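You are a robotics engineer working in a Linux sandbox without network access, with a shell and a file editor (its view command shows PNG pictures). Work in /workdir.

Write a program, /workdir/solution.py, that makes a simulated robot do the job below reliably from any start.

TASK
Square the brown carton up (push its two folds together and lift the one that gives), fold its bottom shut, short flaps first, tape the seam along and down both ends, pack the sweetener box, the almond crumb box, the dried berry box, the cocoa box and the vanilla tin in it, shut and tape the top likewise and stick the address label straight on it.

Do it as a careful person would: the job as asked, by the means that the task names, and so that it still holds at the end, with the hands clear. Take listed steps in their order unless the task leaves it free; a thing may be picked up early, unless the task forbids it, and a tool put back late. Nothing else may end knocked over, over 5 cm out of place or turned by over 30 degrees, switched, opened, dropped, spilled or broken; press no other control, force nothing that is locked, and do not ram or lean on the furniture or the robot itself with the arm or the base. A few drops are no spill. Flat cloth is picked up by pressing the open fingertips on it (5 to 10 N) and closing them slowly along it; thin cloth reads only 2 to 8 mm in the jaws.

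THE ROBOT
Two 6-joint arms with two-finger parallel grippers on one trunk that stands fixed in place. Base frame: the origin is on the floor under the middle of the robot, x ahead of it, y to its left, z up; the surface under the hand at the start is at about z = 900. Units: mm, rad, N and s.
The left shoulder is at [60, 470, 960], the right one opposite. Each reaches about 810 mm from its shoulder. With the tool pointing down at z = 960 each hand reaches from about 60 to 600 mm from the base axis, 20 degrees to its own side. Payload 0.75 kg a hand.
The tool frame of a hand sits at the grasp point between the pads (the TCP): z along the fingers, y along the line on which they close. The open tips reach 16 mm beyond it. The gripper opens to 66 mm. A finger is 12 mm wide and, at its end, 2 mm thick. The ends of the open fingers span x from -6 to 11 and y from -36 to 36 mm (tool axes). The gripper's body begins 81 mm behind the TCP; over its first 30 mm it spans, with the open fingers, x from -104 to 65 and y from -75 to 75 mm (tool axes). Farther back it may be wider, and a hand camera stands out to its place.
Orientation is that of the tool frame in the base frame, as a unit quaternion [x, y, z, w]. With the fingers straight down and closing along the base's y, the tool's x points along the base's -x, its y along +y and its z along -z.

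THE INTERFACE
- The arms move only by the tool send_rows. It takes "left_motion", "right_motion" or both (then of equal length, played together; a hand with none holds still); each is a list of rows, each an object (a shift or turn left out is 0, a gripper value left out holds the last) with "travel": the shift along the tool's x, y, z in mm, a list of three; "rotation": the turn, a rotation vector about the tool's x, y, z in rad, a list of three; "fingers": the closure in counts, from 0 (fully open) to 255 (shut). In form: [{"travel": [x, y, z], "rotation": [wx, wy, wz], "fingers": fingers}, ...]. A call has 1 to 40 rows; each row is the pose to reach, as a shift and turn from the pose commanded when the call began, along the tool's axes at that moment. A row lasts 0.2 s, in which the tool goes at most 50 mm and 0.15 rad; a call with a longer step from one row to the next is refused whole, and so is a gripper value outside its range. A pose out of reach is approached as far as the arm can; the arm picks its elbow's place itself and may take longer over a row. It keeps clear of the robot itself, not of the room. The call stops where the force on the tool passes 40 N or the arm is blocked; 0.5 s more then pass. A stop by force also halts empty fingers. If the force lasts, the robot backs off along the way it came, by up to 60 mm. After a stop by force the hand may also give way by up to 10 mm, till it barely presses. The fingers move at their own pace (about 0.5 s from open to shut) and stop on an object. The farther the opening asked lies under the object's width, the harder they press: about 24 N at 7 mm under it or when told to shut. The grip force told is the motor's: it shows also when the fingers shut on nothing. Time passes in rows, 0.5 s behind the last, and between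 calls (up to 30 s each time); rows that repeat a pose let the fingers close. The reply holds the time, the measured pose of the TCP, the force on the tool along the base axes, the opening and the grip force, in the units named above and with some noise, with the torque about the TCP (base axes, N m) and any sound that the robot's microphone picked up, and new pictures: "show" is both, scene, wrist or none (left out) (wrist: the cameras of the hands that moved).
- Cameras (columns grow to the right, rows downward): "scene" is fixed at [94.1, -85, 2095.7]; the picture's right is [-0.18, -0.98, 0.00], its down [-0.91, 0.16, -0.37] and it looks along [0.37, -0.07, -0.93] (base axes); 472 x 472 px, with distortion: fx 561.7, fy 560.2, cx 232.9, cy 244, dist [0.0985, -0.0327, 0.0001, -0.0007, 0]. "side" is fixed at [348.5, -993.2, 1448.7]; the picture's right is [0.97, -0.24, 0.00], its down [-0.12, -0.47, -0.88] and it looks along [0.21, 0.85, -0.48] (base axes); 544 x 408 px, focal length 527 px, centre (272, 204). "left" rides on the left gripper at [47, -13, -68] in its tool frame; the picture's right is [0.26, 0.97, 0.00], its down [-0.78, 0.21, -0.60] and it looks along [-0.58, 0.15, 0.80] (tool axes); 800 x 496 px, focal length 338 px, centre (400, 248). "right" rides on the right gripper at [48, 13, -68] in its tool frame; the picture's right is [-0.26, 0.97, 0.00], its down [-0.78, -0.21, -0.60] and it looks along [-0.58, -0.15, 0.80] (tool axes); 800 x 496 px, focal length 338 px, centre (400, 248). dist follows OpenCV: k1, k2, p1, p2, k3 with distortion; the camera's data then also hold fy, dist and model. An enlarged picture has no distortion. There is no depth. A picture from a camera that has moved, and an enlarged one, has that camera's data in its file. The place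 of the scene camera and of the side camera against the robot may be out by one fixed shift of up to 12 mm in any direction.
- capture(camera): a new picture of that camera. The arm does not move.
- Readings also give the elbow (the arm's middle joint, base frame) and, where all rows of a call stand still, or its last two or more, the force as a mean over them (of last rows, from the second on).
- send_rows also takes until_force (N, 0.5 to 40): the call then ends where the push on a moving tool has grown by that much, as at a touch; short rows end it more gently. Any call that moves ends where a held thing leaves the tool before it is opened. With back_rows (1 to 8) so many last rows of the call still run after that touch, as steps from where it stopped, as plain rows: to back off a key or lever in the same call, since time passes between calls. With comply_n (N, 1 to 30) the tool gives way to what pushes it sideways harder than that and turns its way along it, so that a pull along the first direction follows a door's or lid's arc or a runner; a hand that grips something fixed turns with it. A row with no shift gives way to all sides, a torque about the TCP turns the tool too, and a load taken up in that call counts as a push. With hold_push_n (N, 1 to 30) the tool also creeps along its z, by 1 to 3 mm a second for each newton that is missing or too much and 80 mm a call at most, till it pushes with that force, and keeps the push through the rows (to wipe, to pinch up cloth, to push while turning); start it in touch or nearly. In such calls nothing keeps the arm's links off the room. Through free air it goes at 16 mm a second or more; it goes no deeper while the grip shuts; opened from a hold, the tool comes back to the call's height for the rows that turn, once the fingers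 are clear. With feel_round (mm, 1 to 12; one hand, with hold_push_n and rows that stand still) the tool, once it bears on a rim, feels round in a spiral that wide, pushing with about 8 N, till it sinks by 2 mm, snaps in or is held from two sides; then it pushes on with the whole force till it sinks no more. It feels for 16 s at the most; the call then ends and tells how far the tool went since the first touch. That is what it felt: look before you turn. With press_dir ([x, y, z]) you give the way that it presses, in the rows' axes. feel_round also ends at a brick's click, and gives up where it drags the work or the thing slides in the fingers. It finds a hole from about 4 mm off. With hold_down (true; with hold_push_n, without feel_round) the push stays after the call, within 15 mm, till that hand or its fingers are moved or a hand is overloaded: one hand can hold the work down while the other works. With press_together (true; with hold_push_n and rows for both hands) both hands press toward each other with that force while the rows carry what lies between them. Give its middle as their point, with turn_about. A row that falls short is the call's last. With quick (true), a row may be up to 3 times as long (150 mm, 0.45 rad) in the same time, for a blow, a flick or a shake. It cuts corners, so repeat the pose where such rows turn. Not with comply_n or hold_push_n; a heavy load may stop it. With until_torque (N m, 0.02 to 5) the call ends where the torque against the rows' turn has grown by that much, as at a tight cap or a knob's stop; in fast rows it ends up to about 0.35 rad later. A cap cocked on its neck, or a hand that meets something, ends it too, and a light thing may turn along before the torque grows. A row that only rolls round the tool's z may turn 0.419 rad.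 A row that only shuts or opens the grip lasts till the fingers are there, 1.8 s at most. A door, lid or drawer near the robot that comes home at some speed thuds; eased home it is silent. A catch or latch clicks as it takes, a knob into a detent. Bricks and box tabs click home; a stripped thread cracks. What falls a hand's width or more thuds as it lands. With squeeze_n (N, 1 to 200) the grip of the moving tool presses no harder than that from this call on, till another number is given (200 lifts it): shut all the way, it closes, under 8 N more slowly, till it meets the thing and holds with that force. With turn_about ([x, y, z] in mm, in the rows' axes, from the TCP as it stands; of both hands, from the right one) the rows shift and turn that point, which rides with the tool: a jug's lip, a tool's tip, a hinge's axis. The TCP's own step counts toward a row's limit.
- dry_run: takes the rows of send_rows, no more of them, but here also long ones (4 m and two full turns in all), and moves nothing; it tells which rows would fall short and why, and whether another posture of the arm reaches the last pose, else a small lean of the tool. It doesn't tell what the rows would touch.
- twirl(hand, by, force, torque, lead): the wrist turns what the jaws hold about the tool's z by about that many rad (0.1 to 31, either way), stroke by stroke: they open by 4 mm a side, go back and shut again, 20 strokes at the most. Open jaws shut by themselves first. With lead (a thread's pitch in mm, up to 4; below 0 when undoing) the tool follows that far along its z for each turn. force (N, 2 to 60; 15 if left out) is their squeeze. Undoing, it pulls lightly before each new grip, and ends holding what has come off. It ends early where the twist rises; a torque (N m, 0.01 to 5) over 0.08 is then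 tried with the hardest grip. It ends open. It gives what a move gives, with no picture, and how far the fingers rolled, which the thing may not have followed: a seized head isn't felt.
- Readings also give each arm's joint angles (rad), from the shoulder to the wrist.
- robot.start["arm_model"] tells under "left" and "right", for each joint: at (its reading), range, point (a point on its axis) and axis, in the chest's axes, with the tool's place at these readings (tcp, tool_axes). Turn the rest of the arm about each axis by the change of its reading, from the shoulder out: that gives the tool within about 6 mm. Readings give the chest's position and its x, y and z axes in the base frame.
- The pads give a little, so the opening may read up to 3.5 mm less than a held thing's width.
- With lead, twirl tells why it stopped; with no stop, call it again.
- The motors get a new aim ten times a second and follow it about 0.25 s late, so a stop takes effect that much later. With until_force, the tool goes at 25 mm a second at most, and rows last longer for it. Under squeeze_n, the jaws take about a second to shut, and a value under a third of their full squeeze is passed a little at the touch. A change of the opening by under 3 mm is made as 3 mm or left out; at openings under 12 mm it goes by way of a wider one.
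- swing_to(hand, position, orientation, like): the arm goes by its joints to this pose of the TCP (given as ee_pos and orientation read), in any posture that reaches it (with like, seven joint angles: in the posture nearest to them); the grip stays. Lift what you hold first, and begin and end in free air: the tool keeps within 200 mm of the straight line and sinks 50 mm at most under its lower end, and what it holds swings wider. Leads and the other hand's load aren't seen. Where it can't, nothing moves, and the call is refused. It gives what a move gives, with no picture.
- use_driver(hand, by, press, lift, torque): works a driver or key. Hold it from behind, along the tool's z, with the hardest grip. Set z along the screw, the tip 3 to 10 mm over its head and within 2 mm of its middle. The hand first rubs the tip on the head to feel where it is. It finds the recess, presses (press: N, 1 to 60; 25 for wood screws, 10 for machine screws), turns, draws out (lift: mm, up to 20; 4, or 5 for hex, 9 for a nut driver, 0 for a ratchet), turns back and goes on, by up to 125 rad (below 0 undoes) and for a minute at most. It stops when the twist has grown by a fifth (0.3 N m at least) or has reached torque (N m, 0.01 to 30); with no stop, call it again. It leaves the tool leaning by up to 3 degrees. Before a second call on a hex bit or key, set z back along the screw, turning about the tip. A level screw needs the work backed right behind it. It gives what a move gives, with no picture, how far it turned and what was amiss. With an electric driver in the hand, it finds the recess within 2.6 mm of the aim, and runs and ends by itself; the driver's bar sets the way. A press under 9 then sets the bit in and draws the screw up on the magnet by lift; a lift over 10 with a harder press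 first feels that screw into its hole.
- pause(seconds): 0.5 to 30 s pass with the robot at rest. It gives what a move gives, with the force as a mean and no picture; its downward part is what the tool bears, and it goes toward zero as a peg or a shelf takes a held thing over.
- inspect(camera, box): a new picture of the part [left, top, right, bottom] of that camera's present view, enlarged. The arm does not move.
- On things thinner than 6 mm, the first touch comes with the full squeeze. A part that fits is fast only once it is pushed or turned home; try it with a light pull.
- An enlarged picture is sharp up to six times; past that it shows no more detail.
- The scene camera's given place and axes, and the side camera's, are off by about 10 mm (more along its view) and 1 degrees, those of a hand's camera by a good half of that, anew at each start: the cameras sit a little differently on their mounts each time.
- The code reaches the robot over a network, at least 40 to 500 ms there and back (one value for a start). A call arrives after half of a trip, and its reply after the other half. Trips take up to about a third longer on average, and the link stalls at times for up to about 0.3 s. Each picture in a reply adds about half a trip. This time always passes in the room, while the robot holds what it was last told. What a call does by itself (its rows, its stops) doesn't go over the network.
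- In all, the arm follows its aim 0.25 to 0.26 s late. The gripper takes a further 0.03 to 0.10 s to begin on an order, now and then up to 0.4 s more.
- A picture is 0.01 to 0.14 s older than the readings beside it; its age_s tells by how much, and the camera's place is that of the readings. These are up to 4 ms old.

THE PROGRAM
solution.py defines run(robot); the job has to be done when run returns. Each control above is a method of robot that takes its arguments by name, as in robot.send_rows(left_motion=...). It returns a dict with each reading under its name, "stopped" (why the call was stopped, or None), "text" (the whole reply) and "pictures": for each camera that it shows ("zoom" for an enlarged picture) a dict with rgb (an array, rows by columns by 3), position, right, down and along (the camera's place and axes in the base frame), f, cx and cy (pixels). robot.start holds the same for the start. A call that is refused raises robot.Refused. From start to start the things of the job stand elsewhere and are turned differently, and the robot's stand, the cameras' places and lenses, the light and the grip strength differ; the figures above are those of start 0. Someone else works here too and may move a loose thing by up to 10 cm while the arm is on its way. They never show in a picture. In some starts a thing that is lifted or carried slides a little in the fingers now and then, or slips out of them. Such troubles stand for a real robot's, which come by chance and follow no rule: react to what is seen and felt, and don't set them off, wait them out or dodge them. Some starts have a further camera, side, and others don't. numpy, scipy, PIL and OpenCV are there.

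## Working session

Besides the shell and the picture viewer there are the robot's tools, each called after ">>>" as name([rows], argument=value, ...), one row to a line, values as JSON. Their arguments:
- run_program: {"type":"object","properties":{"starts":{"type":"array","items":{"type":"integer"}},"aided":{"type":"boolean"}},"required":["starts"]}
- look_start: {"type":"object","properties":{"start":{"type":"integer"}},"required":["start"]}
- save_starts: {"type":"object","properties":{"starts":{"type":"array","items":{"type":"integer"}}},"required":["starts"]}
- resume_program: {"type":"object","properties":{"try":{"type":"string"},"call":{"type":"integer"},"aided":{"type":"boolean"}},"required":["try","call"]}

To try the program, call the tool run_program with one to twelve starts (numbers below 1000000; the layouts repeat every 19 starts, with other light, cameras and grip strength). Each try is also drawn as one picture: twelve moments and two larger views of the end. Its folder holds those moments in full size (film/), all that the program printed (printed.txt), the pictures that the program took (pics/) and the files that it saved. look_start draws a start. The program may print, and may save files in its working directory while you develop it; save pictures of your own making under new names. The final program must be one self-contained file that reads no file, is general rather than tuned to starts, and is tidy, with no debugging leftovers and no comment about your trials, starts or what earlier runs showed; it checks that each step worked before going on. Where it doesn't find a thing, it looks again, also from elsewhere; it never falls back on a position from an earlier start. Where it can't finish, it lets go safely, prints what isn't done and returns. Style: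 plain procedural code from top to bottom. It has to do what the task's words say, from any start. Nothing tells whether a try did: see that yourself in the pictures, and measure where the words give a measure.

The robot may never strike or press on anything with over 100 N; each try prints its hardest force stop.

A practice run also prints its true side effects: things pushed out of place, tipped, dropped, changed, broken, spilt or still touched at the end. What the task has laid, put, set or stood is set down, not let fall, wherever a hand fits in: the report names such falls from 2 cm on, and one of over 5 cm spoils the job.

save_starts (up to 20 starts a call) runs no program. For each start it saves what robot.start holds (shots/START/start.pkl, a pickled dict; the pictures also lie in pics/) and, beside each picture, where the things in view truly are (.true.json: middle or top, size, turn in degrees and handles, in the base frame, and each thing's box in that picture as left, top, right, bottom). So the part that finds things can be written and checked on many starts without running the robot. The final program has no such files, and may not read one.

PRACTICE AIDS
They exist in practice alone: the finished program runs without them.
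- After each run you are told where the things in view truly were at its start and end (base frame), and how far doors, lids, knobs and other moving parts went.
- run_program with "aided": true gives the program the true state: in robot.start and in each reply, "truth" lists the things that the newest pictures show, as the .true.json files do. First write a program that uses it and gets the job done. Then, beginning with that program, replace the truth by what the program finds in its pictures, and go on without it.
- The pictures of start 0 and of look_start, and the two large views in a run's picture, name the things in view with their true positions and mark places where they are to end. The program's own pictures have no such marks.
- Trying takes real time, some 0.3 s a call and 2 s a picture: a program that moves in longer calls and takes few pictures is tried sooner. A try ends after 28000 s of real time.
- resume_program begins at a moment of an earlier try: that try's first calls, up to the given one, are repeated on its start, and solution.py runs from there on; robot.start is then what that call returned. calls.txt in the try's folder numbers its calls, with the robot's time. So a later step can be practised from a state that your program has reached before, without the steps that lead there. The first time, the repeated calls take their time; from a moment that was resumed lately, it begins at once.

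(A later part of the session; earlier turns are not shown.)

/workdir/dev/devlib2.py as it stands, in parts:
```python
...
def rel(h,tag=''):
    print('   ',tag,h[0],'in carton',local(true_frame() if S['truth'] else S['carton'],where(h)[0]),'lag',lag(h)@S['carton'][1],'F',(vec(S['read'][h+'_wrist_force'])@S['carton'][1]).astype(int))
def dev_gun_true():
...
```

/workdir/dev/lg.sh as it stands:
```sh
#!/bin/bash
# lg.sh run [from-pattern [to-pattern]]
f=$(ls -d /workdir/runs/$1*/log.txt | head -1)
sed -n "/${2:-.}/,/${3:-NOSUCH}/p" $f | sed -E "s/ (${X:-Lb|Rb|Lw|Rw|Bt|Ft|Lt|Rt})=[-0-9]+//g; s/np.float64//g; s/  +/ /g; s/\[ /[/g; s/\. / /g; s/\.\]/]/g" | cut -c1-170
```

```bash
cd /workdir; for s in 38 ; do echo "=== $s"; X='Lb|Rb|Lw|Rw|Bw|Ft|Lt|Rt|Bt' dev/lg.sh 090_start$s 'CKPT fold_the_bottom' 'heard [0-9]' | sed 's/in carton//' | awk '/HEARD/{printf "   <<%s %s %s %s>>\n",$3,$4,$5,$6; next}{print}' | sed -E 's/, /,/g' | cut -c1-135; done
```

```text
=== 38
CKPT fold_the_bottom_shut 241 t 578.6 cpu 44 00:31:29
 SEE 242 carton 0.96 [411 -175] 39 err [2 -1] -0.6 flaps [54 83 50 93] shear -3 true [52 91 52 90]
 slid l  [84.8 58.4 148.4] lag [3.9 2.6 -0.6] F [3 15 -3]
 r  [-78.5 60.7 153.1] lag [0.5 1.2 4.1] F [-12 1 -3]
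 247 C[377 -220 1021] y-51 t90 Bb=52 Fb=52
 SEE 250 carton 0.96 [441 -177] 39 err [2 -1] 0.2 flaps [53 83 51 92] shear -2 true [52 91 52 89]
 SEE 251 tape gun 0.83 [519 -575] -5 err [0 1] -0.6
 ahead [3.6 -7.2 0 ] None 0.59
262 gun r [480 -590 917] lag [0.8 0.1 2.2] rot 0.4 F [-1 0 0] w 22.0
 red tape gun [519.0,-571.0,929.0] -5.0 0
263 lifted r [480 -591 1064] lag [0.5 -1.2 -0.7] rot 0.7 F [2 0 -8] w 21.7
 red tape gun [516.0,-573.0,1072.0] -3.0 3
 SEE 267 held gun 0.9 [640 -405] 108 err [3 -8 -17] rot [-4 0 -1] [-1 2.7 4.3 0.6 -7 ]
CKPT gunbottom 267 t 639.6 cpu 51 00:33:37
 seam l  [7.6 74.4 179 ] lag [6 3.8 -0.2] F [3 11 23]
 277 C[379 -221 1021] y-51 t90 Bb=89 Fb=90
CKPT hoverbottom 277 t 659.0 cpu 52 00:34:25
 278 [-134,127,44,[0,0],0,[0,0,0],[0,0,0]] lag [-0 1 -1] true [6 -130 141] yaw -1 lean 47 moved [-2 1] -0 w 21.7
   <<rip   >>
 279 [-120,127,44,[5,0],0,[0,0,0],[0,1,-1]] lag [-3 -0 -0] true [5 -119 154] yaw -0 lean 51 moved [-2 7] -0 w 21.7
 280 [-120,131,44,[5,0],0,[0,-1,0],[0,1,-1]] lag [-3 2 -1] true [6 -119 157] yaw -1 lean 51 moved [-2 8] -0 w 21.7
 281 [-120,144,44,[5,0],0,[0,-1,0],[0,1,-1]] lag [-1 2 -3] true [14 -118 167] yaw -2 lean 52 moved [-2 8] -0 w 21.7
 282 [-120,154,44,[5,0],0,[0,0,0],[0,1,-1]] lag [-2 2 -4] true [17 -117 176] yaw -2 lean 52 moved [-3 8] -0 w 21.7
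   <<rip   >>
 283 [-120,154,44,[5,0],-4,[0,1,0],[0,1,-1]] lag [-1 4 -2] true [14 -116 180] yaw -3 lean 52 moved [-4 11] -0 w 21.7
 284 [-120,163,44,[4,0],0,[0,3,0],[0,1,-1]] lag [-4 1 -5] true [20 -117 184] yaw -4 lean 51 moved [-4 10] -0 w 21.7
 285 [-120,170,44,[4,0],0,[0,3,0],[0,1,-1]] lag [-1 17 0] true [24 -92 196] yaw -2 lean 52 moved [-3 1] -0 w 21.7
 286 [-78,197,32,[0,0],0,[0,3,-16],[0,1,-1]] lag [-1 -1 -5] true [2 -71 191] yaw 1 lean 36 moved [-3 1] -0 w 21.7
   <<rip   >>
 287 [-76,183,30,[0,-4],0,[0,3,-16],[-1,-1,-5]] lag [-3 0 2] true [2 -72 183] yaw 2 lean 32 moved [-3 1] -0 w 21.9
   <<rip,rip  >>
 288 [-50,183,18,[0,-5],0,[0,3,-9],[-1,-1,-5]] lag [-8 0 -6] true [2 -39 184] yaw 1 lean 21 moved [-3 1] -0 w 21.9
   <<rip,rip  >>
 289 [-22,183,6,[0,-6],0,[0,3,-10],[-1,-1,-5]] lag [-8 -1 -5] true [0 -8 184] yaw 1 lean 10 moved [-3 1] -0 w 21.9
   <<rip   >>
 290 [6,183,0,[0,-6],0,[0,3,-10],[-1,-1,-5]] lag [-8 -1 -5] true [3 23 183] yaw 1 lean 5 moved [-3 1] -0 w 21.9
 291 let go C[378 -222 1021] y-51 t90 Bb=90 Fb=90
 far flap l  [56.6 60.3 179.4] lag [-4.5 1.5 -0.3] F [0 10 18]
 295 C[378 -222 1021] y-51 t90 Bb=90 Fb=90
   <<rip   >>
 296 [34,183,-6,[0,-6],0,[0,3,-9],[-1,-1,-5]] lag [-12 -0 -4] true [-2 55 183] yaw 1 lean -0 moved [-3 1] -0 w 21.8
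   <<rip   >>
 297 [62,183,-10,[0,-6],0,[0,3,-8],[-1,-1,-5]] lag [-9 -1 -4] true [2 84 183] yaw 1 lean -4 moved [-3 1] -0 w 21.8
   <<rip   >>
 298 [88,183,-14,[0,-6],0,[0,3,-7],[-1,-1,-5]] lag [-9 5 -11] true [1 117 176] yaw 1 lean -8 moved [-3 1] -0 w 21.8
 299 [90,183,-14,[0,-6],0,[0,3,-12],[-1,-1,-5]] lag [-10 9 -19] true [-1 124 162] yaw 1 lean -7 moved [-3 1] -0 w 21.8
 300 [99,183,-14,[0,-6],0,[0,3,-12],[-1,-1,-5]] lag [-10 2 -12] true [0 127 170] yaw 1 lean -7 moved [-3 1] -0 w 21.8
 301 [108,183,-14,[0,-6],0,[0,3,-12],[-1,-1,-5]] lag [-10 2 -11] true [-0 136 169] yaw 1 lean -7 moved [-3 1] -0 w 21.8
 302 [117,183,-14,[0,-6],0,[0,3,-12],[-1,-1,-5]] lag [-10 2 -12] true [-0 145 169] yaw 1 lean -7 moved [-3 1] -0 w 21.8
 303 [126,183,-14,[0,-6],0,[0,3,-12],[-1,-1,-5]] lag [-10 3 -11] true [0 154 170] yaw 1 lean -8 moved [-3 1] -0 w 21.8
 304 [135,183,-14,[0,-6],0,[0,3,-12],[-1,-1,-5]] lag [-10 3 -11] true [-1 163 170] yaw 1 lean -8 moved [-3 1] -0 w 21.8
 305 [144,183,-14,[0,-6],0,[0,3,-12],[-1,-1,-5]] lag [-11 1 -11] true [-0 170 170] yaw 1 lean -8 moved [-3 1] -0 w 21.8
 306 [153,183,-14,[0,-6],0,[0,3,-12],[-1,-1,-5]] lag [-9 4 -10] true [2 182 171] yaw 1 lean -8 moved [-3 1] -0 w 21.8
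CKPT edge 306 t 703.1 cpu 52 00:36:44
 307 [132,175,-35,[0,0],0,[0,31,-12],[-1,-1,-5]] lag [-5 2 -2] true [15 186 164] yaw 5 lean -29 moved [-3 1] -0 w 21.8
 308 [138,155,-84,[0,0],0,[0,31,-12],[-5,2,-2]] lag [4 2 1] true [28 179 133] yaw 7 lean -78 moved [-3 1] -0 w 21.8
 309 [136,129,-84,[0,0],2,[0,31,-12],[1,2,1]] lag [4 1 0] true [7 177 100] yaw 4 lean -78 moved [-3 1] -0 w 21.8
   <<snap   >>
 310 [120,129,-84,[-4,0],2,[0,31,-12],[4,1,0]] lag [4 -13 -5] true [6 145 101] yaw 2 lean -81 moved [-3 1] -0 w 21.8
 311 [120,131,-84,[-4,0],2,[0,24,-12],[4,1,0]] lag [4 -12 -4] true [6 140 104] yaw 2 lean -81 moved [-3 1] -0 w 21.8
 312 [120,141,-84,[-4,0],2,[0,17,-12],[4,1,0]] lag [3 -12 -4] true [6 132 115] yaw 2 lean -81 moved [-3 1] -0 w 21.8
 313 [120,150,-84,[-4,0],2,[0,10,-12],[4,1,0]] lag [4 -13 -4] true [5 125 123] yaw 2 lean -80 moved [-3 1] -0 w 21.8
 314 [136,170,-84,[0,0],2,[0,10,-32],[4,1,0]] lag [3 3 3] true [2 158 124] yaw 4 lean -78 moved [-3 1] -0 w 21.8
 315 [136,145,-84,[0,0],2,[0,10,-32],[3,3,3]] lag [4 6 1] true [5 159 97] yaw 5 lean -78 moved [-3 1] -0 w 21.8
 316 [120,145,-84,[-5,0],2,[0,10,-32],[4,6,1]] lag [4 -10 -3] true [7 123 99] yaw 3 lean -81 moved [-3 1] -0 w 21.8
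 317 [120,130,-84,[-5,0],2,[0,2,-32],[4,6,1]] lag [5 -3 -4] true [6 123 84] yaw 3 lean -81 moved [-3 1] -0 w 21.8
 318 [120,115,-84,[-5,0],2,[0,-4,-32],[4,6,1]] lag [4 4 -0] true [7 124 73] yaw 4 lean -81 moved [-3 1] -0 w 21.8
 319 [120,115,-84,[-5,0],6,[0,-6,-32],[4,6,1]] lag [3 0 -5] true [13 122 69] yaw 3 lean -81 moved [5 -4] 5 w 21.8
 320 [120,130,-84,[-5,0],6,[0,-11,-32],[4,6,1]] lag [3 4 -8] true [13 123 81] yaw 3 lean -80 moved [5 -6] 5 w 21.9
 321 [120,145,-84,[-5,0],6,[0,-12,-32],[4,6,1]] lag [3 4 -6] true [14 123 97] yaw 4 lean -80 moved [5 -6] 5 w 21.9
 322 [120,145,-84,[-5,0],-2,[0,-13,-32],[4,6,1]] lag [1 4 3] true [2 121 107] yaw -5 lean -80 moved [5 -6] 5 w 21.9
 323 [120,130,-84,[-5,0],-2,[0,-15,-32],[4,6,1]] lag [1 5 4] true [1 122 91] yaw -5 lean -79 moved [5 -6] 5 w 21.9
 324 [120,115,-84,[-5,0],-2,[0,-15,-32],[4,6,1]] lag [2 6 3] true [5 121 78] yaw -4 lean -80 moved [5 -6] 5 w 21.9
 325 [120,115,-84,[-6,0],2,[0,-15,-32],[4,6,1]] lag [0 6 -7] true [14 120 67] yaw -2 lean -81 moved [5 -6] 5 w 21.9
 326 [120,130,-84,[-6,0],2,[0,-15,-32],[4,6,1]] lag [1 6 -7] true [15 121 82] yaw -1 lean -80 moved [5 -7] 5 w 21.9
 327 [120,145,-84,[-6,0],2,[0,-15,-32],[4,6,1]] lag [1 5 -7] true [14 122 96] yaw -1 lean -80 moved [6 -8] 5 w 21.9
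 328 [120,145,-84,[-6,0],10,[0,-16,-32],[4,6,1]] lag [2 -0 -4] true [8 122 100] yaw 3 lean -81 moved [9 -14] 8 w 21.9
 329 [120,130,-84,[-6,0],10,[0,-21,-32],[4,6,1]] lag [4 4 1] true [11 122 90] yaw 4 lean -80 moved [9 -14] 8 w 21.9
 330 [120,115,-84,[-6,0],10,[0,-22,-32],[4,6,1]] lag [3 4 3] true [9 124 75] yaw 4 lean -79 moved [10 -16] 8 w 21.9
CKPT cut 330 t 736.4 cpu 52 00:38:23
 331 [120,117,-60,[-3,0],0,[0,-23,-32],[4,6,1]] lag [-1 3 -4] true [6 124 76] yaw -7 lean -56 moved [10 -16] 8 w 21.9
 heard 11 {-1: 2,1: 0} True
```

```bash
cd /workdir; grep -H "held gun" runs/090*/log.txt | sed 's/runs.090_start//; s/.log.txt: *SEE//; s/held gun//; s/  */ /g' | sed -E 's/\[ ?[0-9]+ -[0-9]+\] [0-9]+ err/err/' | cut -c1-120; echo; for s in 38 41 42 43 44 46 48 50 51; do echo "== $s"; grep -E "^ +[0-9]+ \[(-134, [0-9]+, 44, \[0, 0\]|-78, |62, .*-10|90, |136, [0-9]+, -84, \[0, 0\], 2, .*)" runs/090_start$s/log.txt | sed -E 's/, /,/g; s/\. / /g; s/\.\]/]/g; s/  +/ /g; s/\[ /[/g' | awk '{k=$2; sub(/,.*/,"",k); if(k!=p) print; p=k}' | sed -E 's/ w [0-9.]+//' | cut -c1-120; done | head -120
```

```text
38 267 0.9 err [ 3. -8. -17.] rot [-4. 0. -1.] [-1. 2.7 4.3 0.6 -7. ]
38 371 0.84 err [ 2. -10. -20.] rot [-5. -0. -0.] [-2.2 11.6 5.5 -1.4 -6.8]
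38 919 0.91 err [ 4. -8. -16.] rot [-4. -0. -1.] [-1.6 2.7 4.7 -0.2 -4.2]
41 254 0.89 err [ 3. -4. -11.] rot [-2. 2. -2.] [ 1.6 6.7 1.5 2.6 -3.2]
41 355 0.91 err [ 4. -5. -13.] rot [-3. -0. -0.] [-1.5 5.3 2.5 3.5 -3.3]
41 914 0.9 err [ 6. -7. -17.] rot [-4. -0. -1.] [-1.1 7.3 3.5 3.9 -4.2]
42 218 0.62 err [ 2. -8. -13.] rot [-2. 2. -2.] [ 1.1 0.7 2.8 2.8 -3.2]
42 763 0.69 err [ 4. -5. -11.] rot [-1. 2. -2.] [ 1.3 2.7 1.7 0.4 -5.2]
43 212 0.89 err [ 1. -4. -11.] rot [-2. -1. 1.] [ 0.4 11.3 -0.7 1.8 -6.7]
44 222 0.92 err [ 3. -4. -17.] rot [-3. -1. 1.] [ 1.6 10.8 -1.1 1.7 -9.5]
44 312 0.94 err [ 5. -5. -16.] rot [-4. -4. 3.] [-2.4 11.2 -0.7 3. -8.6]
44 930 0.9 err [ 2. -3. -5.] rot [ 0. -1. 1.] [ 1.8 8. -4.3 4.6 -7.2]
46 230 0.93 err [ 3. -8. -17.] rot [-3. -0. 0.] [-2.7 3.6 3.2 0.8 -5.2]
46 329 0.93 err [ 3. -9. -18.] rot [-4. 1. -1.] [-1.5 3.3 4.2 0.8 -4.8]
48 207 0.53 err [ 2. -1. -10.] rot [-2. -2. 1.] [ 0.9 12. -0.9 1.2 -6. ]
48 285 0.55 err [ 0. -9. -19.] rot [-5. 4. -3.] [5.3 6.7 2.8 6. 0.8]
50 226 0.86 err [ -1. -2. -12.] rot [-2. 0. -1.] [-1.2 2. 2.9 2.2 -4.4]
51 221 0.88 err [ 6. -3. -13.] rot [-3. -1. -0.] [0.6 8. 0.1 1. 0. ]
51 328 0.88 err [ 4. -1. -9.] rot [-1. 0. 0.] [ 0. 8. -1.4 5.6 -2.4]

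== 38
 278 [-134,127,44,[0,0],0,[0,0,0],[0,0,0]] lag [-0 1 -1] true [6 -130 141] yaw -1 lean 47 moved [-2 1] -0
 286 [-78,197,32,[0,0],0,[0,3,-16],[0,1,-1]] lag [-1 -1 -5] true [2 -71 191] yaw 1 lean 36 moved [-3 1] -0
 297 [62,183,-10,[0,-6],0,[0,3,-8],[-1,-1,-5]] lag [-9 -1 -4] true [2 84 183] yaw 1 lean -4 moved [-3 1] -0
 299 [90,183,-14,[0,-6],0,[0,3,-12],[-1,-1,-5]] lag [-10 9 -19] true [-1 124 162] yaw 1 lean -7 moved [-3 1] -0
 309 [136,129,-84,[0,0],2,[0,31,-12],[1,2,1]] lag [4 1 0] true [7 177 100] yaw 4 lean -78 moved [-3 1] -0
 380 [-134,127,44,[0,0],0,[0,0,0],[0,0,0]] lag [1 -1 -5] true [26 -134 138] yaw -8 lean 48 moved [-1 2] 1
 387 [-78,197,32,[0,0],0,[0,3,-13],[1,-1,-5]] lag [-2 -1 -6] true [23 -69 199] yaw -6 lean 37 moved [-1 2] 1
 398 [62,183,-10,[0,-6],0,[0,3,-8],[-2,-1,-6]] lag [-10 -4 -4] true [7 84 184] yaw -0 lean -3 moved [-1 2] 1
 400 [90,183,-14,[0,-6],0,[0,3,-15],[-2,-1,-6]] lag [-11 6 -17] true [9 122 161] yaw 1 lean -7 moved [-3 2] 1
 410 [136,129,-84,[0,0],2,[0,31,-15],[1,-1,-4]] lag [5 -1 1] true [25 173 104] yaw 8 lean -78 moved [-3 2] 1
 926 [-134,57,44,[0,0],0,[0,0,0],[0,0,0]] lag [-0 -1 1] true [-1 -128 73] yaw -0 lean 48 moved [-1 0] 0
 932 [-78,127,32,[0,0],0,[0,-1,-20],[0,-1,1]] lag [1 1 2] true [7 -63 114] yaw -3 lean 36 moved [-1 0] 0
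 945 [62,113,-10,[0,-6],0,[0,-1,-1],[1,1,2]] lag [1 -5 3] true [7 72 112] yaw -2 lean -6 moved [-1 0] 0
 947 [90,113,-14,[0,-6],0,[0,-1,1],[1,1,2]] lag [1 -8 2] true [7 95 112] yaw -1 lean -10 moved [-1 0] 0
 951 [136,59,-84,[0,0],2,[0,-20,1],[-1,3,-3]] lag [-0 6 -10] true [2 122 39] yaw 3 lean -79 moved [-1 0] 0
== 41
 264 [-134,127,44,[0,0],0,[0,0,0],[0,0,0]] lag [-0 -1 -0] true [11 -135 136] yaw -4 lean 46 moved [3 2] 1
 273 [-78,197,32,[0,0],0,[0,1,-1],[0,-1,0]] lag [-0 -2 -3] true [13 -81 198] yaw -4 lean 33 moved [7 2] 1
 291 [62,183,-10,[0,-6],0,[0,1,-2],[0,-2,-3]] lag [-4 -5 -2] true [-9 75 190] yaw 2 lean -5 moved [9 1] 1
 293 [90,183,-14,[0,-6],0,[0,1,0],[0,-2,-3]] lag [-3 -4 -3] true [-4 102 191] yaw 2 lean -10 moved [9 1] 1
 297 [136,129,-84,[0,0],2,[0,-17,0],[3,-1,0]] lag [3 0 -8] true [-18 132 117] yaw 1 lean -81 moved [13 -2] 1
 363 [-134,127,44,[0,0],0,[0,0,0],[0,0,0]] lag [3 -1 -0] true [4 -135 138] yaw -5 lean 47 moved [3 3] 1
 371 [-78,197,32,[0,0],0,[0,-2,-7],[3,-1,0]] lag [-0 -0 -3] true [1 -82 194] yaw -5 lean 33 moved [4 3] 1
 382 [62,183,-10,[0,-6],0,[0,-2,-2],[0,0,-3]] lag [-1 -1 -2] true [-8 74 192] yaw -2 lean -5 moved [9 1] 1
 384 [90,183,-14,[0,-6],0,[0,-2,0],[0,0,-3]] lag [-1 -2 -3] true [-5 103 191] yaw -1 lean -8 moved [9 2] 0
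 388 [136,129,-84,[0,0],2,[0,-21,0],[3,-1,3]] lag [3 1 -4] true [-18 128 112] yaw 0 lean -79 moved [13 -1] 0
 922 [-134,57,44,[0,0],0,[0,0,0],[0,0,0]] lag [-1 -1 -9] true [-1 -129 65] yaw 0 lean 49 moved [-1 -1] -0
 928 [-78,127,32,[0,0],0,[0,1,-20],[-1,-1,-6]] lag [-1 -0 -8] true [-1 -71 117] yaw 1 lean 35 moved [-1 -1] -0
 939 [62,113,-10,[0,-6],0,[0,1,-13],[-1,0,-8]] lag [-5 -2 -7] true [2 87 112] yaw 0 lean -3 moved [-1 -1] -0
 941 [90,113,-14,[0,-6],0,[0,1,-18],[-1,0,-8]] lag [-9 4 -14] true [-2 121 97] yaw 1 lean -7 moved [-1 -1] -0
 951 [136,59,-84,[0,0],2,[0,29,-18],[4,3,-1]] lag [8 1 1] true [15 181 29] yaw 8 lean -76 moved [-1 -1] -0
== 42
 227 [-134,127,44,[0,0],0,[0,0,0],[0,0,0]] lag [1 -2 -6] true [-2 -138 135] yaw 2 lean 47 moved [-2 7] 0
 234 [-78,197,32,[0,0],0,[0,8,-6],[1,-2,-6]] lag [-0 -1 -5] true [2 -73 201] yaw -1 lean 34 moved [-3 9] 0
 246 [62,183,-10,[0,-6],0,[0,8,-7],[0,-1,-5]] lag [-5 -4 -4] true [-2 74 183] yaw 1 lean -7 moved [-1 3] 0
 248 [90,183,-14,[0,-6],0,[0,8,-6],[0,-1,-5]] lag [-6 -5 -5] true [-3 103 183] yaw 0 lean -11 moved [-1 3] 0
 252 [136,129,-84,[0,0],2,[0,-12,-6],[0,0,2]] lag [2 1 -4] true [1 131 113] yaw 1 lean -81 moved [-1 3] 0
 770 [-134,57,44,[0,0],0,[0,0,0],[0,0,0]] lag [1 -0 1] true [-2 -133 69] yaw 3 lean 45 moved [-0 2] -1
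 776 [-78,127,32,[0,0],0,[0,2,-17],[1,0,1]] lag [-1 1 3] true [-1 -75 118] yaw 1 lean 32 moved [-0 2] -1
 787 [62,113,-10,[0,-6],0,[0,2,-8],[-1,1,3]] lag [-4 -3 3] true [-3 70 112] yaw 2 lean -7 moved [-0 2] -1
 789 [90,113,-14,[0,-6],0,[0,2,-7],[-1,1,3]] lag [-4 -5 3] true [-0 97 112] yaw 2 lean -11 moved [-0 2] -1
 793 [136,59,-84,[0,0],2,[0,-19,-7],[0,2,12]] lag [2 0 6] true [0 123 42] yaw 3 lean -82 moved [-0 2] -1
== 43
 220 [-134,127,44,[0,0],0,[0,0,0],[0,0,0]] lag [0 -1 -2] true [1 -135 134] yaw -1 lean 46 moved [-3 2] 0
 228 [-78,197,32,[0,0],0,[0,7,-3],[0,-1,-2]] lag [-0 -2 -1] true [2 -76 198] yaw -2 lean 31 moved [-3 2] 0
 240 [62,183,-10,[0,-6],0,[0,7,-5],[0,-2,-1]] lag [-3 -3 -1] true [-2 80 183] yaw 1 lean -7 moved [-2 -1] 0
 242 [90,183,-14,[0,-6],0,[0,7,-5],[0,-2,-1]] lag [-2 2 -3] true [-0 116 179] yaw 2 lean -10 moved [-2 -1] 0
 252 [136,129,-84,[0,0],2,[0,35,-5],[2,1,4]] lag [3 -1 6] true [17 175 120] yaw 6 lean -81 moved [-2 -0] 0
== 44
 230 [-134,127,44,[0,0],0,[0,0,0],[0,0,0]] lag [0 -2 -5] true [1 -135 138] yaw -1 lean 46 moved [-2 1] -0
 236 [-78,197,32,[0,0],0,[0,7,-16],[0,-2,-5]] lag [-1 0 -3] true [2 -69 194] yaw -3 lean 33 moved [-2 1] -0
 248 [62,183,-10,[0,-6],0,[0,7,-12],[-1,0,-3]] lag [-2 -4 -2] true [-5 82 183] yaw 3 lean -5 moved [-2 1] -0
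 250 [90,183,-14,[0,-6],0,[0,7,-12],[-1,0,-3]] lag [-5 6 -8] true [-10 118 176] yaw 3 lean -10 moved [-2 1] -0
 260 [136,129,-84,[0,0],2,[0,35,-12],[1,-1,-4]] lag [2 -1 -0] true [30 183 118] yaw 12 lean -82 moved [-2 1] -0
 322 [-134,127,44,[0,0],0,[0,0,0],[0,0,0]] lag [4 -0 -3] true [24 -137 138] yaw -10 lean 45 moved [-2 2] -0
 330 [-78,197,32,[0,0],0,[0,6,-7],[4,0,-3]] lag [-0 2 -7] true [9 -65 192] yaw -5 lean 34 moved [-2 2] -0
 342 [62,183,-10,[0,-6],0,[0,6,-3],[0,2,-7]] lag [-9 -1 -7] true [-10 85 184] yaw 1 lean -5 moved [-2 2] -0
 344 [90,183,-14,[0,-6],0,[0,6,-7],[0,2,-7]] lag [-9 6 -11] true [-9 122 173] yaw 2 lean -8 moved [-2 2] -0
 354 [136,129,-84,[0,0],2,[0,34,-7],[0,-1,-12]] lag [6 -2 -10] true [17 176 111] yaw 6 lean -79 moved [-2 2] -0
 938 [-134,57,44,[0,0],0,[0,0,0],[0,0,0]] lag [-1 -3 -3] true [1 -136 57] yaw -2 lean 43 moved [-1 0] -0
 946 [-78,127,32,[0,0],0,[0,3,-1],[-1,-3,-3]] lag [-3 1 -1] true [2 -76 124] yaw -4 lean 29 moved [-1 0] -0
 957 [62,113,-10,[0,-6],0,[0,3,-4],[-3,1,-1]] lag [-4 -5 -2] true [-6 60 112] yaw 3 lean -11 moved [-1 0] -0
 959 [90,113,-14,[0,-6],0,[0,3,-4],[-3,1,-1]] lag [-2 -6 -1] true [-7 86 111] yaw 2 lean -16 moved [-1 0] -0
 965 [136,59,-84,[0,0],2,[0,2,-4],[-1,0,-3]] lag [-2 -1 -3] true [-7 137 58] yaw 1 lean -84 moved [-1 0] -0
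== 46
 239 [-134,127,44,[0,0],0,[0,0,0],[0,0,0]] lag [1 1 1] true [-1 -130 143] yaw -1 lean 47 moved [-1 2] 0
 246 [-78,197,32,[0,0],0,[0,8,-10],[1,1,1]] lag [-1 1 3] true [-2 -66 201] yaw -3 lean 34 moved [-1 2] 1
 257 [62,183,-10,[0,-6],0,[0,8,-9],[-1,1,3]] lag [-3 -4 4] true [2 80 183] yaw -4 lean -7 moved [-1 2] 1
 259 [90,183,-14,[0,-6],0,[0,8,-12],[-1,1,3]] lag [-6 7 -3] true [-1 119 171] yaw -3 lean -10 moved [-0 3] 1
 269 [136,129,-84,[0,0],2,[0,36,-12],[1,2,8]] lag [2 2 3] true [-0 181 101] yaw -0 lean -80 moved [-0 3] 1
 339 [-134,127,44,[0,0],0,[0,0,0],[0,0,0]] lag [-1 -1 2] true [0 -131 145] yaw -0 lean 48 moved [-2 2] -0
 345 [-78,197,32,[0,0],0,[0,8,-19],[-1,-1,2]] lag [-2 -1 4] true [2 -64 195] yaw -1 lean 35 moved [-2 2] -0
 357 [62,183,-10,[0,-6],0,[0,8,-11],[-2,-1,4]] lag [-4 -3 5] true [-3 88 182] yaw -1 lean -4 moved [-1 3] -0
 359 [90,183,-14,[0,-6],0,[0,8,-18],[-2,-1,4]] lag [-7 2 -6] true [-5 121 163] yaw -1 lean -8 moved [-1 3] -0
 369 [136,129,-84,[0,0],2,[0,36,-18],[-1,0,10]] lag [2 1 6] true [-4 184 93] yaw 1 lean -79 moved [-1 3] -0
== 48
 217 [-134,127,44,[0,0],0,[0,0,0],[0,0,0]] lag [0 1 1] true [-1 -128 133] yaw -0 lean 45 moved [-1 -1] -0
 228 [-78,197,32,[0,0],0,[0,-3,15],[0,1,1]] lag [1 -1 1] true [20 -85 214] yaw -4 lean 33 moved [-2 3] -0
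 240 [62,183,-10,[0,-6],0,[0,-3,-1],[1,-1,1]] lag [1 -0 0] true [-4 69 183] yaw 3 lean -7 moved [-1 -2] -0
 242 [90,183,-14,[0,-6],0,[0,-3,-1],[1,-1,1]] lag [3 -3 1] true [6 95 184] yaw 3 lean -11 moved [1 -1] -0
 247 [136,129,-84,[0,0],2,[0,-12,-1],[4,-2,2]] lag [4 -2 4] true [-1 126 126] yaw 3 lean -81 moved [1 -1] -0
 294 [-134,127,44,[0,0],0,[0,0,0],[0,0,0]] lag [4 -0 1] true [14 -125 148] yaw -1 lean 50 moved [-2 -2] -0
 300 [-78,197,32,[0,0],0,[0,-4,-20],[4,0,1]] lag [-0 0 -5] true [-3 -73 186] yaw 3 lean 37 moved [-2 -2] -0
 311 [62,183,-10,[0,-6],0,[0,-4,-10],[0,0,-5]] lag [-5 -2 -3] true [-5 86 184] yaw 6 lean -1 moved [-2 -2] -0
 313 [90,183,-14,[0,-6],0,[0,-4,-15],[0,0,-5]] lag [-5 8 -14] true [-5 124 166] yaw 7 lean -4 moved [-2 -2] -0
 323 [136,129,-84,[0,0],2,[0,24,-15],[6,1,1]] lag [8 1 2] true [6 174 97] yaw 6 lean -75 moved [-2 -2] -0
== 50
 236 [-134,127,44,[0,0],0,[0,0,0],[0,0,0]] lag [1 -1 -0] true [2 -131 138] yaw 1 lean 46 moved [1 -4] -1
 243 [-78,197,32,[0,0],0,[0,5,-9],[1,-1,0]] lag [1 1 2] true [-3 -70 198] yaw 2 lean 33 moved [1 -2] -1
 254 [62,183,-10,[0,-6],0,[0,5,-7],[1,1,2]] lag [-0 -3 3] true [-1 77 183] yaw -1 lean -7 moved [1 -2] -1
 256 [90,183,-14,[0,-6],0,[0,5,-6],[1,1,2]] lag [1 -6 2] true [-1 101 183] yaw -1 lean -11 moved [1 -2] -1
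 260 [136,129,-84,[0,0],2,[0,-14,-6],[0,2,4]] lag [1 3 1] true [-7 129 112] yaw 2 lean -81 moved [1 -2] -1
== 51
 232 [-134,127,44,[0,0],0,[0,0,0],[0,0,0]] lag [1 -2 -5] true [-0 -133 135] yaw 1 lean 47 moved [-5 -1] -0
 241 [-78,197,32,[0,0],0,[0,11,-1],[1,-2,-5]] lag [-1 0 -4] true [-1 -66 204] yaw -1 lean 32 moved [-5 -1] -0
 253 [62,183,-10,[0,-6],0,[0,11,-6],[-1,0,-4]] lag [-3 -4 -4] true [-1 81 183] yaw 1 lean -7 moved [-4 -1] -0
 255 [90,183,-14,[0,-6],0,[0,11,-14],[-1,0,-4]] lag [-7 7 -18] true [-6 122 161] yaw 2 lean -11 moved [-4 -1] -0
 265 [136,129,-84,[0,0],2,[0,39,-14],[3,-1,-6]] lag [7 -1 -5] true [10 181 111] yaw 5 lean -81 moved [-4 -1] -0
 338 [-134,127,44,[0,0],0,[0,0,0],[0,0,0]] lag [1 -3 -6] true [2 -136 131] yaw -1 lean 45 moved [-5 -2] 0
 346 [-78,197,32,[0,0],0,[0,8,-2],[1,-3,-6]] lag [-1 -2 -4] true [2 -74 200] yaw -3 lean 31 moved [-5 -1] 0
 359 [62,183,-10,[0,-6],0,[0,8,-6],[-1,-2,-4]] lag [-3 -5 -4] true [0 75 183] yaw 1 lean -9 moved [-4 -2] 0
 361 [90,183,-14,[0,-6],0,[0,8,-6],[-1,-2,-4]] lag [-4 -5 -4] true [-1 104 183] yaw 1 lean -13 moved [-4 -2] 0
 365 [136,129,-84,[0,0],2,[0,-12,-6],[0,-2,-5]] lag [3 -2 -10] true [4 131 118] yaw 1 lean -84 moved [-4 -2] 0
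```

```bash
cd /workdir; cat dev/vshow.py | head -30; ls runs/090_start*/v_*dev_show.pkl | tr '\n' ' '; for s in 48 41; do echo "=== $s"; X='Lb|Rb|Lw|Rw|Bw|Ft|Lt|Rt|Bt' dev/lg.sh 090_start$s 'CKPT hoverbottom' 'heard [0-9]' | sed '/heard [0-9]/q' | sed 's/in carton//' | awk '/HEARD/{printf "   <<%s %s %s %s>>\n",$3,$4,$5,$6; next}{print}' | sed -E 's/, /,/g; s/ w [0-9.]+//' | cut -c1-125 | head -$((s==48?62:26)); done
```

```text
import pickle,cv2,sys,numpy as np
from PIL import Image
out,cols,w=sys.argv[1],int(sys.argv[2]),int(sys.argv[3]); ims=[]
for f in sys.argv[4:]:
    im=cv2.imdecode(pickle.load(open(f,'rb'))['pic']['rgb'],1) if f.endswith('pkl') else np.array(Image.open(f).convert('RGB'))
    s=w/max(im.shape[:2]); im=cv2.resize(im,None,fx=s,fy=s,interpolation=cv2.INTER_AREA); c=np.zeros((w,w,3),np.uint8); c[:im.shape[0],:im.shape[1]]=im[:w,:w]
    cv2.putText(c,'/'.join(f.split('/')[-2:])[4:-4],(3,12),0,.4,(255,255,0)); ims.append(c)
while len(ims)%cols: ims.append(0*ims[0])
Image.fromarray(np.vstack([np.hstack(ims[i:i+cols]) for i in range(0,len(ims),cols)])).save(out)
runs/090_start38/v_0345_dev_show.pkl runs/090_start38/v_0446_dev_show.pkl runs/090_start38/v_0972_dev_show.pkl runs/090_start41/v_0330_dev_show.pkl runs/090_start41/v_0410_dev_show.pkl runs/090_start41/v_0981_dev_show.pkl runs/090_start42/v_0278_dev_show.pkl runs/090_start42/v_0816_dev_show.pkl runs/090_start43/v_0286_dev_show.pkl runs/090_start44/v_0296_dev_show.pkl runs/090_start44/v_0391_dev_show.pkl runs/090_start44/v_0989_dev_show.pkl runs/090_start46/v_0305_dev_show.pkl runs/090_start46/v_0405_dev_show.pkl runs/090_start48/v_0271_dev_show.pkl runs/090_start50/v_0286_dev_show.pkl runs/090_start51/v_0302_dev_show.pkl runs/090_start51/v_0390_dev_show.pkl === 48
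CKPT hoverbottom 216 t 564.4 cpu 42 00:30:44
 217 [-134,127,44,[0,0],0,[0,0,0],[0,0,0]] lag [0 1 1] true [-1 -128 133] yaw -0 lean 45 moved [-1 -1] -0
   <<rip   >>
 218 [-120,127,44,[5,0],0,[0,0,0],[0,1,1]] lag [-1 -3 -2] true [-2 -119 137] yaw 0 lean 49 moved [-2 3] -0
 219 [-120,131,44,[5,0],0,[0,-4,0],[0,1,1]] lag [-1 1 -1] true [-4 -119 142] yaw 2 lean 48 moved [-2 4] -0
   <<rip   >>
 220 [-120,144,44,[5,0],0,[0,-4,0],[0,1,1]] lag [1 2 -1] true [8 -118 155] yaw -1 lean 49 moved [-2 4] -0
 221 [-120,154,44,[5,0],0,[0,-3,0],[0,1,1]] lag [-0 2 -3] true [9 -118 162] yaw -1 lean 49 moved [-2 4] -0
 222 [-120,163,44,[4,0],0,[0,-3,0],[0,1,1]] lag [0 2 -1] true [14 -118 173] yaw -2 lean 48 moved [-2 4] -0
 223 [-120,170,44,[4,0],0,[0,-3,0],[0,1,1]] lag [0 3 -1] true [19 -117 180] yaw -4 lean 48 moved [-2 4] -0
 224 [-120,177,44,[4,0],0,[0,-3,0],[0,1,1]] lag [-1 8 1] true [22 -112 188] yaw -4 lean 49 moved [-2 4] -0
 225 [-120,184,44,[4,0],0,[0,-3,0],[0,1,1]] lag [-1 9 3] true [25 -111 197] yaw -5 lean 49 moved [-2 4] -0
 226 [-120,191,44,[4,0],0,[0,-3,0],[0,1,1]] lag [-1 10 2] true [26 -108 204] yaw -5 lean 49 moved [-2 3] -0
 227 [-120,198,44,[4,0],0,[0,-3,0],[0,1,1]] lag [-1 14 5] true [30 -106 214] yaw -5 lean 49 moved [-2 3] -0
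 228 [-78,197,32,[0,0],0,[0,-3,15],[0,1,1]] lag [1 -1 1] true [20 -85 214] yaw -4 lean 33 moved [-2 3] -0
 229 [-76,183,30,[0,-4],0,[0,-3,15],[1,-1,1]] lag [-3 -2 -4] true [8 -87 185] yaw -2 lean 27 moved [-1 -1] -0
   <<snap,rip  >>
 230 [-50,183,18,[0,-5],0,[0,-3,9],[1,-1,1]] lag [-2 -3 -5] true [-5 -59 184] yaw 4 lean 16 moved [-1 -1] -0
   <<rip   >>
 231 [-22,183,6,[0,-6],0,[0,-3,3],[1,-1,1]] lag [-4 -2 -2] true [-8 -27 184] yaw 3 lean 6 moved [-1 -1] -0
   <<rip   >>
 232 [6,183,0,[0,-6],0,[0,-3,0],[1,-1,1]] lag [-4 -2 -0] true [-8 4 183] yaw 3 lean 1 moved [-1 -1] -0
 233 let go C[327 -216 1021] y-49 t90 Bb=91 Fb=90
 far flap l  [55.2 62.7 175.3] lag [-4 1.5 -0.4] F [0 -4 26]
 238 C[327 -216 1021] y-49 t90 Bb=91 Fb=90
   <<rip   >>
 239 [34,183,-6,[0,-6],0,[0,-3,-1],[1,-1,1]] lag [-4 -2 1] true [-10 37 184] yaw 3 lean -4 moved [-1 -2] -0
   <<rip   >>
 240 [62,183,-10,[0,-6],0,[0,-3,-1],[1,-1,1]] lag [1 -0 0] true [-4 69 183] yaw 3 lean -7 moved [-1 -2] -0
   <<rip   >>
 241 [88,183,-14,[0,-6],0,[0,-3,-2],[1,-1,1]] lag [1 -3 2] true [4 95 184] yaw 4 lean -11 moved [-1 -2] -0
 242 [90,183,-14,[0,-6],0,[0,-3,-1],[1,-1,1]] lag [3 -3 1] true [6 95 184] yaw 3 lean -11 moved [1 -1] -0
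 243 [99,183,-14,[0,-6],0,[0,-3,-1],[1,-1,1]] lag [1 -2 1] true [4 104 184] yaw 3 lean -11 moved [1 -1] -0
 244 [108,183,-14,[0,-6],0,[0,-3,-1],[1,-1,1]] lag [-2 3 -6] true [4 119 174] yaw 4 lean -11 moved [1 -1] -0
CKPT edge 244 t 615.2 cpu 42 00:33:00
 245 [132,175,-35,[0,0],0,[0,-12,-1],[1,-1,1]] lag [0 1 2] true [23 132 175] yaw 4 lean -32 moved [1 -1] -0
 246 [138,155,-84,[0,0],0,[0,-12,-1],[0,1,2]] lag [4 -2 2] true [18 126 152] yaw 6 lean -81 moved [1 -1] -0
 247 [136,129,-84,[0,0],2,[0,-12,-1],[4,-2,2]] lag [4 -2 4] true [-1 126 126] yaw 3 lean -81 moved [1 -1] -0
   <<rip   >>
 248 [120,129,-84,[-4,0],2,[0,-12,-1],[4,-2,4]] lag [2 7 -4] true [-3 121 118] yaw 0 lean -82 moved [5 -4] 2
 249 [120,131,-84,[-4,0],2,[0,-5,-1],[4,-2,4]] lag [-0 1 4] true [-5 121 127] yaw -1 lean -82 moved [5 -4] 2
 250 [120,141,-84,[-4,0],2,[0,-3,-1],[4,-2,4]] lag [4 -1 -2] true [-2 122 129] yaw -1 lean -82 moved [5 -4] 2
   <<rip   >>
 251 [120,150,-84,[-4,0],2,[0,-2,-1],[4,-2,4]] lag [4 -1 -5] true [3 122 137] yaw 0 lean -82 moved [4 -4] 2
 252 [120,157,-84,[-4,0],2,[0,-2,-1],[4,-2,4]] lag [5 -2 -3] true [4 121 147] yaw 1 lean -82 moved [4 -4] 2
   <<rip   >>
 253 [120,164,-84,[-4,0],2,[0,-2,-1],[4,-2,4]] lag [5 -1 -3] true [5 122 154] yaw 1 lean -82 moved [4 -4] 2
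 254 [120,145,-84,[-5,0],2,[0,-2,-1],[4,-2,4]] lag [3 -2 5] true [1 123 143] yaw 0 lean -81 moved [4 -4] 2
   <<rip   >>
 255 [120,130,-84,[-5,0],2,[0,-3,-1],[4,-2,4]] lag [3 -2 5] true [-1 122 128] yaw -1 lean -82 moved [4 -4] 2
 256 [120,115,-84,[-5,0],2,[0,-3,-1],[4,-2,4]] lag [2 -2 4] true [-3 121 113] yaw -1 lean -82 moved [4 -4] 2
CKPT cut 256 t 636.5 cpu 42 00:34:00
 257 [120,117,-60,[-3,0],0,[0,-3,-1],[4,-2,4]] lag [5 -2 2] true [3 122 114] yaw -1 lean -59 moved [4 -4] 2
 heard 12 {-1: 2,1: 4} True
=== 41
CKPT hoverbottom 263 t 619.0 cpu 48 00:32:19
 264 [-134,127,44,[0,0],0,[0,0,0],[0,0,0]] lag [-0 -1 -0] true [11 -135 136] yaw -4 lean 46 moved [3 2] 1
   <<rip   >>
 265 [-120,127,44,[5,0],0,[0,0,0],[0,-1,0]] lag [-2 -2 -0] true [8 -120 141] yaw -3 lean 48 moved [4 5] 1
 266 [-120,131,44,[5,0],0,[0,0,0],[0,-1,0]] lag [-2 -1 -2] true [7 -121 142] yaw -3 lean 48 moved [5 6] 1
   <<rip   >>
 267 [-120,144,44,[5,0],0,[0,0,0],[0,-1,0]] lag [-1 -1 -6] true [15 -120 153] yaw -5 lean 49 moved [6 5] 1
 268 [-120,154,44,[5,0],0,[0,0,0],[0,-1,0]] lag [-2 0 -6] true [16 -121 162] yaw -5 lean 49 moved [6 7] 1
 269 [-120,163,44,[4,0],0,[0,1,0],[0,-1,0]] lag [-1 -0 -6] true [20 -120 172] yaw -6 lean 49 moved [6 7] 1
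 270 [-120,170,44,[4,0],0,[0,1,0],[0,-1,0]] lag [-1 1 -5] true [24 -121 179] yaw -7 lean 48 moved [6 7] 1
 271 [-120,177,44,[4,0],0,[0,1,0],[0,-1,0]] lag [-2 1 -5] true [24 -119 188] yaw -7 lean 49 moved [7 6] 1
 272 [-120,184,44,[4,0],0,[0,1,0],[0,-1,0]] lag [-1 15 2] true [29 -101 201] yaw -7 lean 50 moved [7 2] 1
 273 [-78,197,32,[0,0],0,[0,1,-1],[0,-1,0]] lag [-0 -2 -3] true [13 -81 198] yaw -4 lean 33 moved [7 2] 1
 274 [-76,183,30,[0,-4],0,[0,1,-1],[0,-2,-3]] lag [-1 -2 2] true [15 -78 193] yaw -3 lean 31 moved [7 2] 1
 275 [-50,183,18,[0,-5],0,[0,1,4],[0,-2,-3]] lag [-1 -3 -6] true [12 -51 192] yaw 0 lean 19 moved [7 2] 1
 276 [-76,183,30,[0,-6],0,[0,1,1],[0,-2,-3]] lag [-1 2 1] true [19 -76 192] yaw -4 lean 30 moved [7 2] 1
 277 [-50,183,18,[0,-7],0,[0,1,3],[0,-2,-3]] lag [-2 -3 -5] true [12 -52 190] yaw 0 lean 19 moved [7 3] 1
 278 [-76,183,30,[0,-6],0,[0,1,2],[0,-2,-3]] lag [-4 3 -2] true [23 -71 193] yaw -3 lean 31 moved [8 2] 1
 279 [-50,183,18,[0,-7],0,[0,1,2],[0,-2,-3]] lag [-4 -4 -7] true [17 -45 193] yaw 0 lean 22 moved [8 2] 1
   <<snap,rip  >>
 280 [-76,183,30,[0,-6],0,[0,1,0],[0,-2,-3]] lag [-3 0 -4] true [3 -71 191] yaw -2 lean 33 moved [8 2] 1
   <<rip,rip  >>
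 281 [-50,183,18,[0,-7],0,[0,1,-1],[0,-2,-3]] lag [-4 -3 -7] true [-7 -45 189] yaw 1 lean 21 moved [8 2] 1
   <<rip   >>
 282 [-22,183,6,[0,-7],0,[0,1,-3],[0,-2,-3]] lag [-6 -3 -6] true [-11 -10 189] yaw 2 lean 11 moved [8 2] 1
   <<rip   >>
```

```bash
cd /workdir; python3 dev/vshow.py pics/m.png 6 310 runs/090_start*/v_*dev_show.pkl; for s in 44 48 38 41; do echo == $s; grep -h "tape gun\|ahead.*None 0\|REACH" runs/090_start$s/log.txt | sed 's/  */ /g; s/red tape gun//' | cut -c1-150 | tr '\n' ';'; echo; done
```

```text
== 44
 SEE 3 tape gun 0.92 [ 487 -411] 2 err [20 12] 1.9 BAD; SEE 47 tape gun 0.89 [ 471 -421] 0 err [4 2] 0.4; SEE 65 tape gun 0.87 [ 471 -421] 0 err [4 2] 0.4; SEE 208 tape gun 0.9 [ 486 -467] -20 err [4 5] 0.2; ahead [-8. -5.8 0. ] None 0.67;  [483.0, -468.0, 929.0] -22.0 0;  [480.0, -469.0, 1074.0] -23.0 11;  [484.0, -465.0, 937.0] -23.0 4; left  [481.0, -465.0, 929.0] -23.0 0; SEE 298 tape gun 0.9 [ 486 -463] -23 err [3 4] 0.0; ahead [-7.9 -5.9 0. ] None 0.67;  [483.0, -465.0, 929.0] -25.0 0;  [481.0, -465.0, 1074.0] -26.0 11;  [495.0, -467.0, 937.0] -26.0 4; left  [495.0, -472.0, 929.0] -25.0 0; ahead None 0.54 0.67; ahead None 0.58 0.67; ahead None 0.52 0.67; ahead None 0.58 0.67; ahead None 0.52 0.67; ahead None 0.53 0.67; ahead None 0.55 0.67; ahead None 0.56 0.67; ahead None 0.39 0.67; ahead None 0.39 0.67; SEE 883 tape gun 0.88 [ 499 -469] -24 err [3 4] 0.5;  [496.0, -470.0, 929.0] -26.0 0;  [490.0, -477.0, 929.0] -26.0 0; SEE 901 tape gun 0.89 [ 494 -474] -26 err [2 4] 0.5;  [491.0, -476.0, 929.0] -27.0 0;  [481.0, -480.0, 929.0] -30.0 0; SEE 916 tape gun 0.89 [ 486 -477] -29 err [3 5] 0.6;  [483.0, -478.0, 929.0] -31.0 0;  [481.0, -480.0, 1076.0] -33.0 10;  [493.0, -480.0, 939.0] -32.0 4; left  [483.0, -491.0, 929.0] -27.0 0;
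== 48
 SEE 3 tape gun 0.88 [ 481 -559] 0 err [ 18 -41] -0.5 BAD; SEE 44 tape gun 0.83 [ 462 -514] -0 err [0 4] -1.0; SEE 61 tape gun 0.83 [ 462 -511] -0 err [0 7] -1.2; SEE 193 tape gun 0.83 [ 461 -511] -0 err [-1 7] -1.2; ahead [ 0.3 -6.9 0. ] None 0.6;  [464.0, -511.0, 929.0] -2.0 0;  [460.0, -512.0, 1071.0] -2.0 8;  [475.0, -512.0, 931.0] -3.0 3; left  [475.0, -512.0, 929.0] -3.0 0; SEE 273 tape gun 0.85 [ 475 -505] -5 err [0 7] -1.6; ahead [-0.7 -5.7 0. ] None 0.59;  [477.0, -506.0, 929.0] -6.0 1;  [479.0, -509.0, 1076.0] -6.0 8; REACH right [ 435.9 -520.9 1125. ] [ 69.2 -5.6 -71.9] 394 from [-0.1 0.3 0.6 0.8 1.3 -0.5] to [-0.2 -0.4 1.9 0.1 0.9 3. ];
== 38
 SEE 3 tape gun 0.83 [ 521 -562] -5 err [ 2 14] -0.6 BAD; SEE 43 tape gun 0.83 [ 519 -575] -4 err [1 1] -0.1; SEE 62 tape gun 0.82 [ 519 -574] -4 err [1 2] 0.4; SEE 251 tape gun 0.83 [ 519 -575] -5 err [0 1] -0.6; ahead [ 3.6 -7.2 0. ] None 0.59;  [519.0, -571.0, 929.0] -5.0 0;  [516.0, -573.0, 1072.0] -3.0 3;  [518.0, -570.0, 930.0] -3.0 1; left  [518.0, -570.0, 929.0] -3.0 0; SEE 355 tape gun 0.84 [ 519 -569] -3 err [1 1] 0.1; ahead [ 3.3 -7.3 0. ] None 0.63;  [519.0, -568.0, 930.0] -3.0 1;  [515.0, -567.0, 1068.0] -2.0 12;  [528.0, -567.0, 931.0] -2.0 1; left  [527.0, -568.0, 929.0] -2.0 0; ahead None 0.5 0.63; ahead None 0.52 0.63; SEE 892 tape gun 0.86 [ 528 -566] -3 err [1 2] -0.6;  [528.0, -563.0, 929.0] -3.0 0;  [523.0, -570.0, 929.0] 1.0 0; SEE 906 tape gun 0.84 [ 523 -568] 1 err [0 2] 0.1;  [523.0, -566.0, 929.0] 0.0 0;  [520.0, -566.0, 1078.0] 2.0 3;  [544.0, -566.0, 937.0] 2.0 5; left  [541.0, -570.0, 929.0] 2.0 0;
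== 41
 SEE 3 tape gun 0.75 [ 525 -592] -1 err [11 -5] 0.0 BAD; SEE 43 tape gun 0.73 [ 517 -584] -1 err [3 3] -0.0; SEE 59 tape gun 0.73 [ 515 -582] -1 err [1 5] -0.4; SEE 242 tape gun 0.74 [ 515 -582] -2 err [1 5] -0.9; ahead [ 4.6 -4. 0. ] None 0.58;  [515.0, -582.0, 929.0] -3.0 0;  [513.0, -582.0, 1072.0] -1.0 8;  [514.0, -583.0, 933.0] -2.0 1; left  [513.0, -585.0, 929.0] -2.0 0; SEE 341 tape gun 0.76 [ 514 -580] -3 err [1 5] -0.7; ahead [ 5.3 -5.7 0. ] None 0.58;  [513.0, -581.0, 929.0] -3.0 0;  [513.0, -580.0, 1074.0] -2.0 6;  [515.0, -580.0, 933.0] -3.0 1; left  [513.0, -581.0, 929.0] -3.0 0; ahead None 0.6 0.58; ahead None 0.59 0.58; ahead None 0.57 0.58; SEE 900 tape gun 0.76 [ 515 -577] -4 err [1 4] -0.6;  [514.0, -577.0, 929.0] -4.0 0;  [512.0, -578.0, 1072.0] -3.0 7;  [512.0, -576.0, 932.0] -4.0 1; left  [512.0, -579.0, 929.0] -2.0 0;
```

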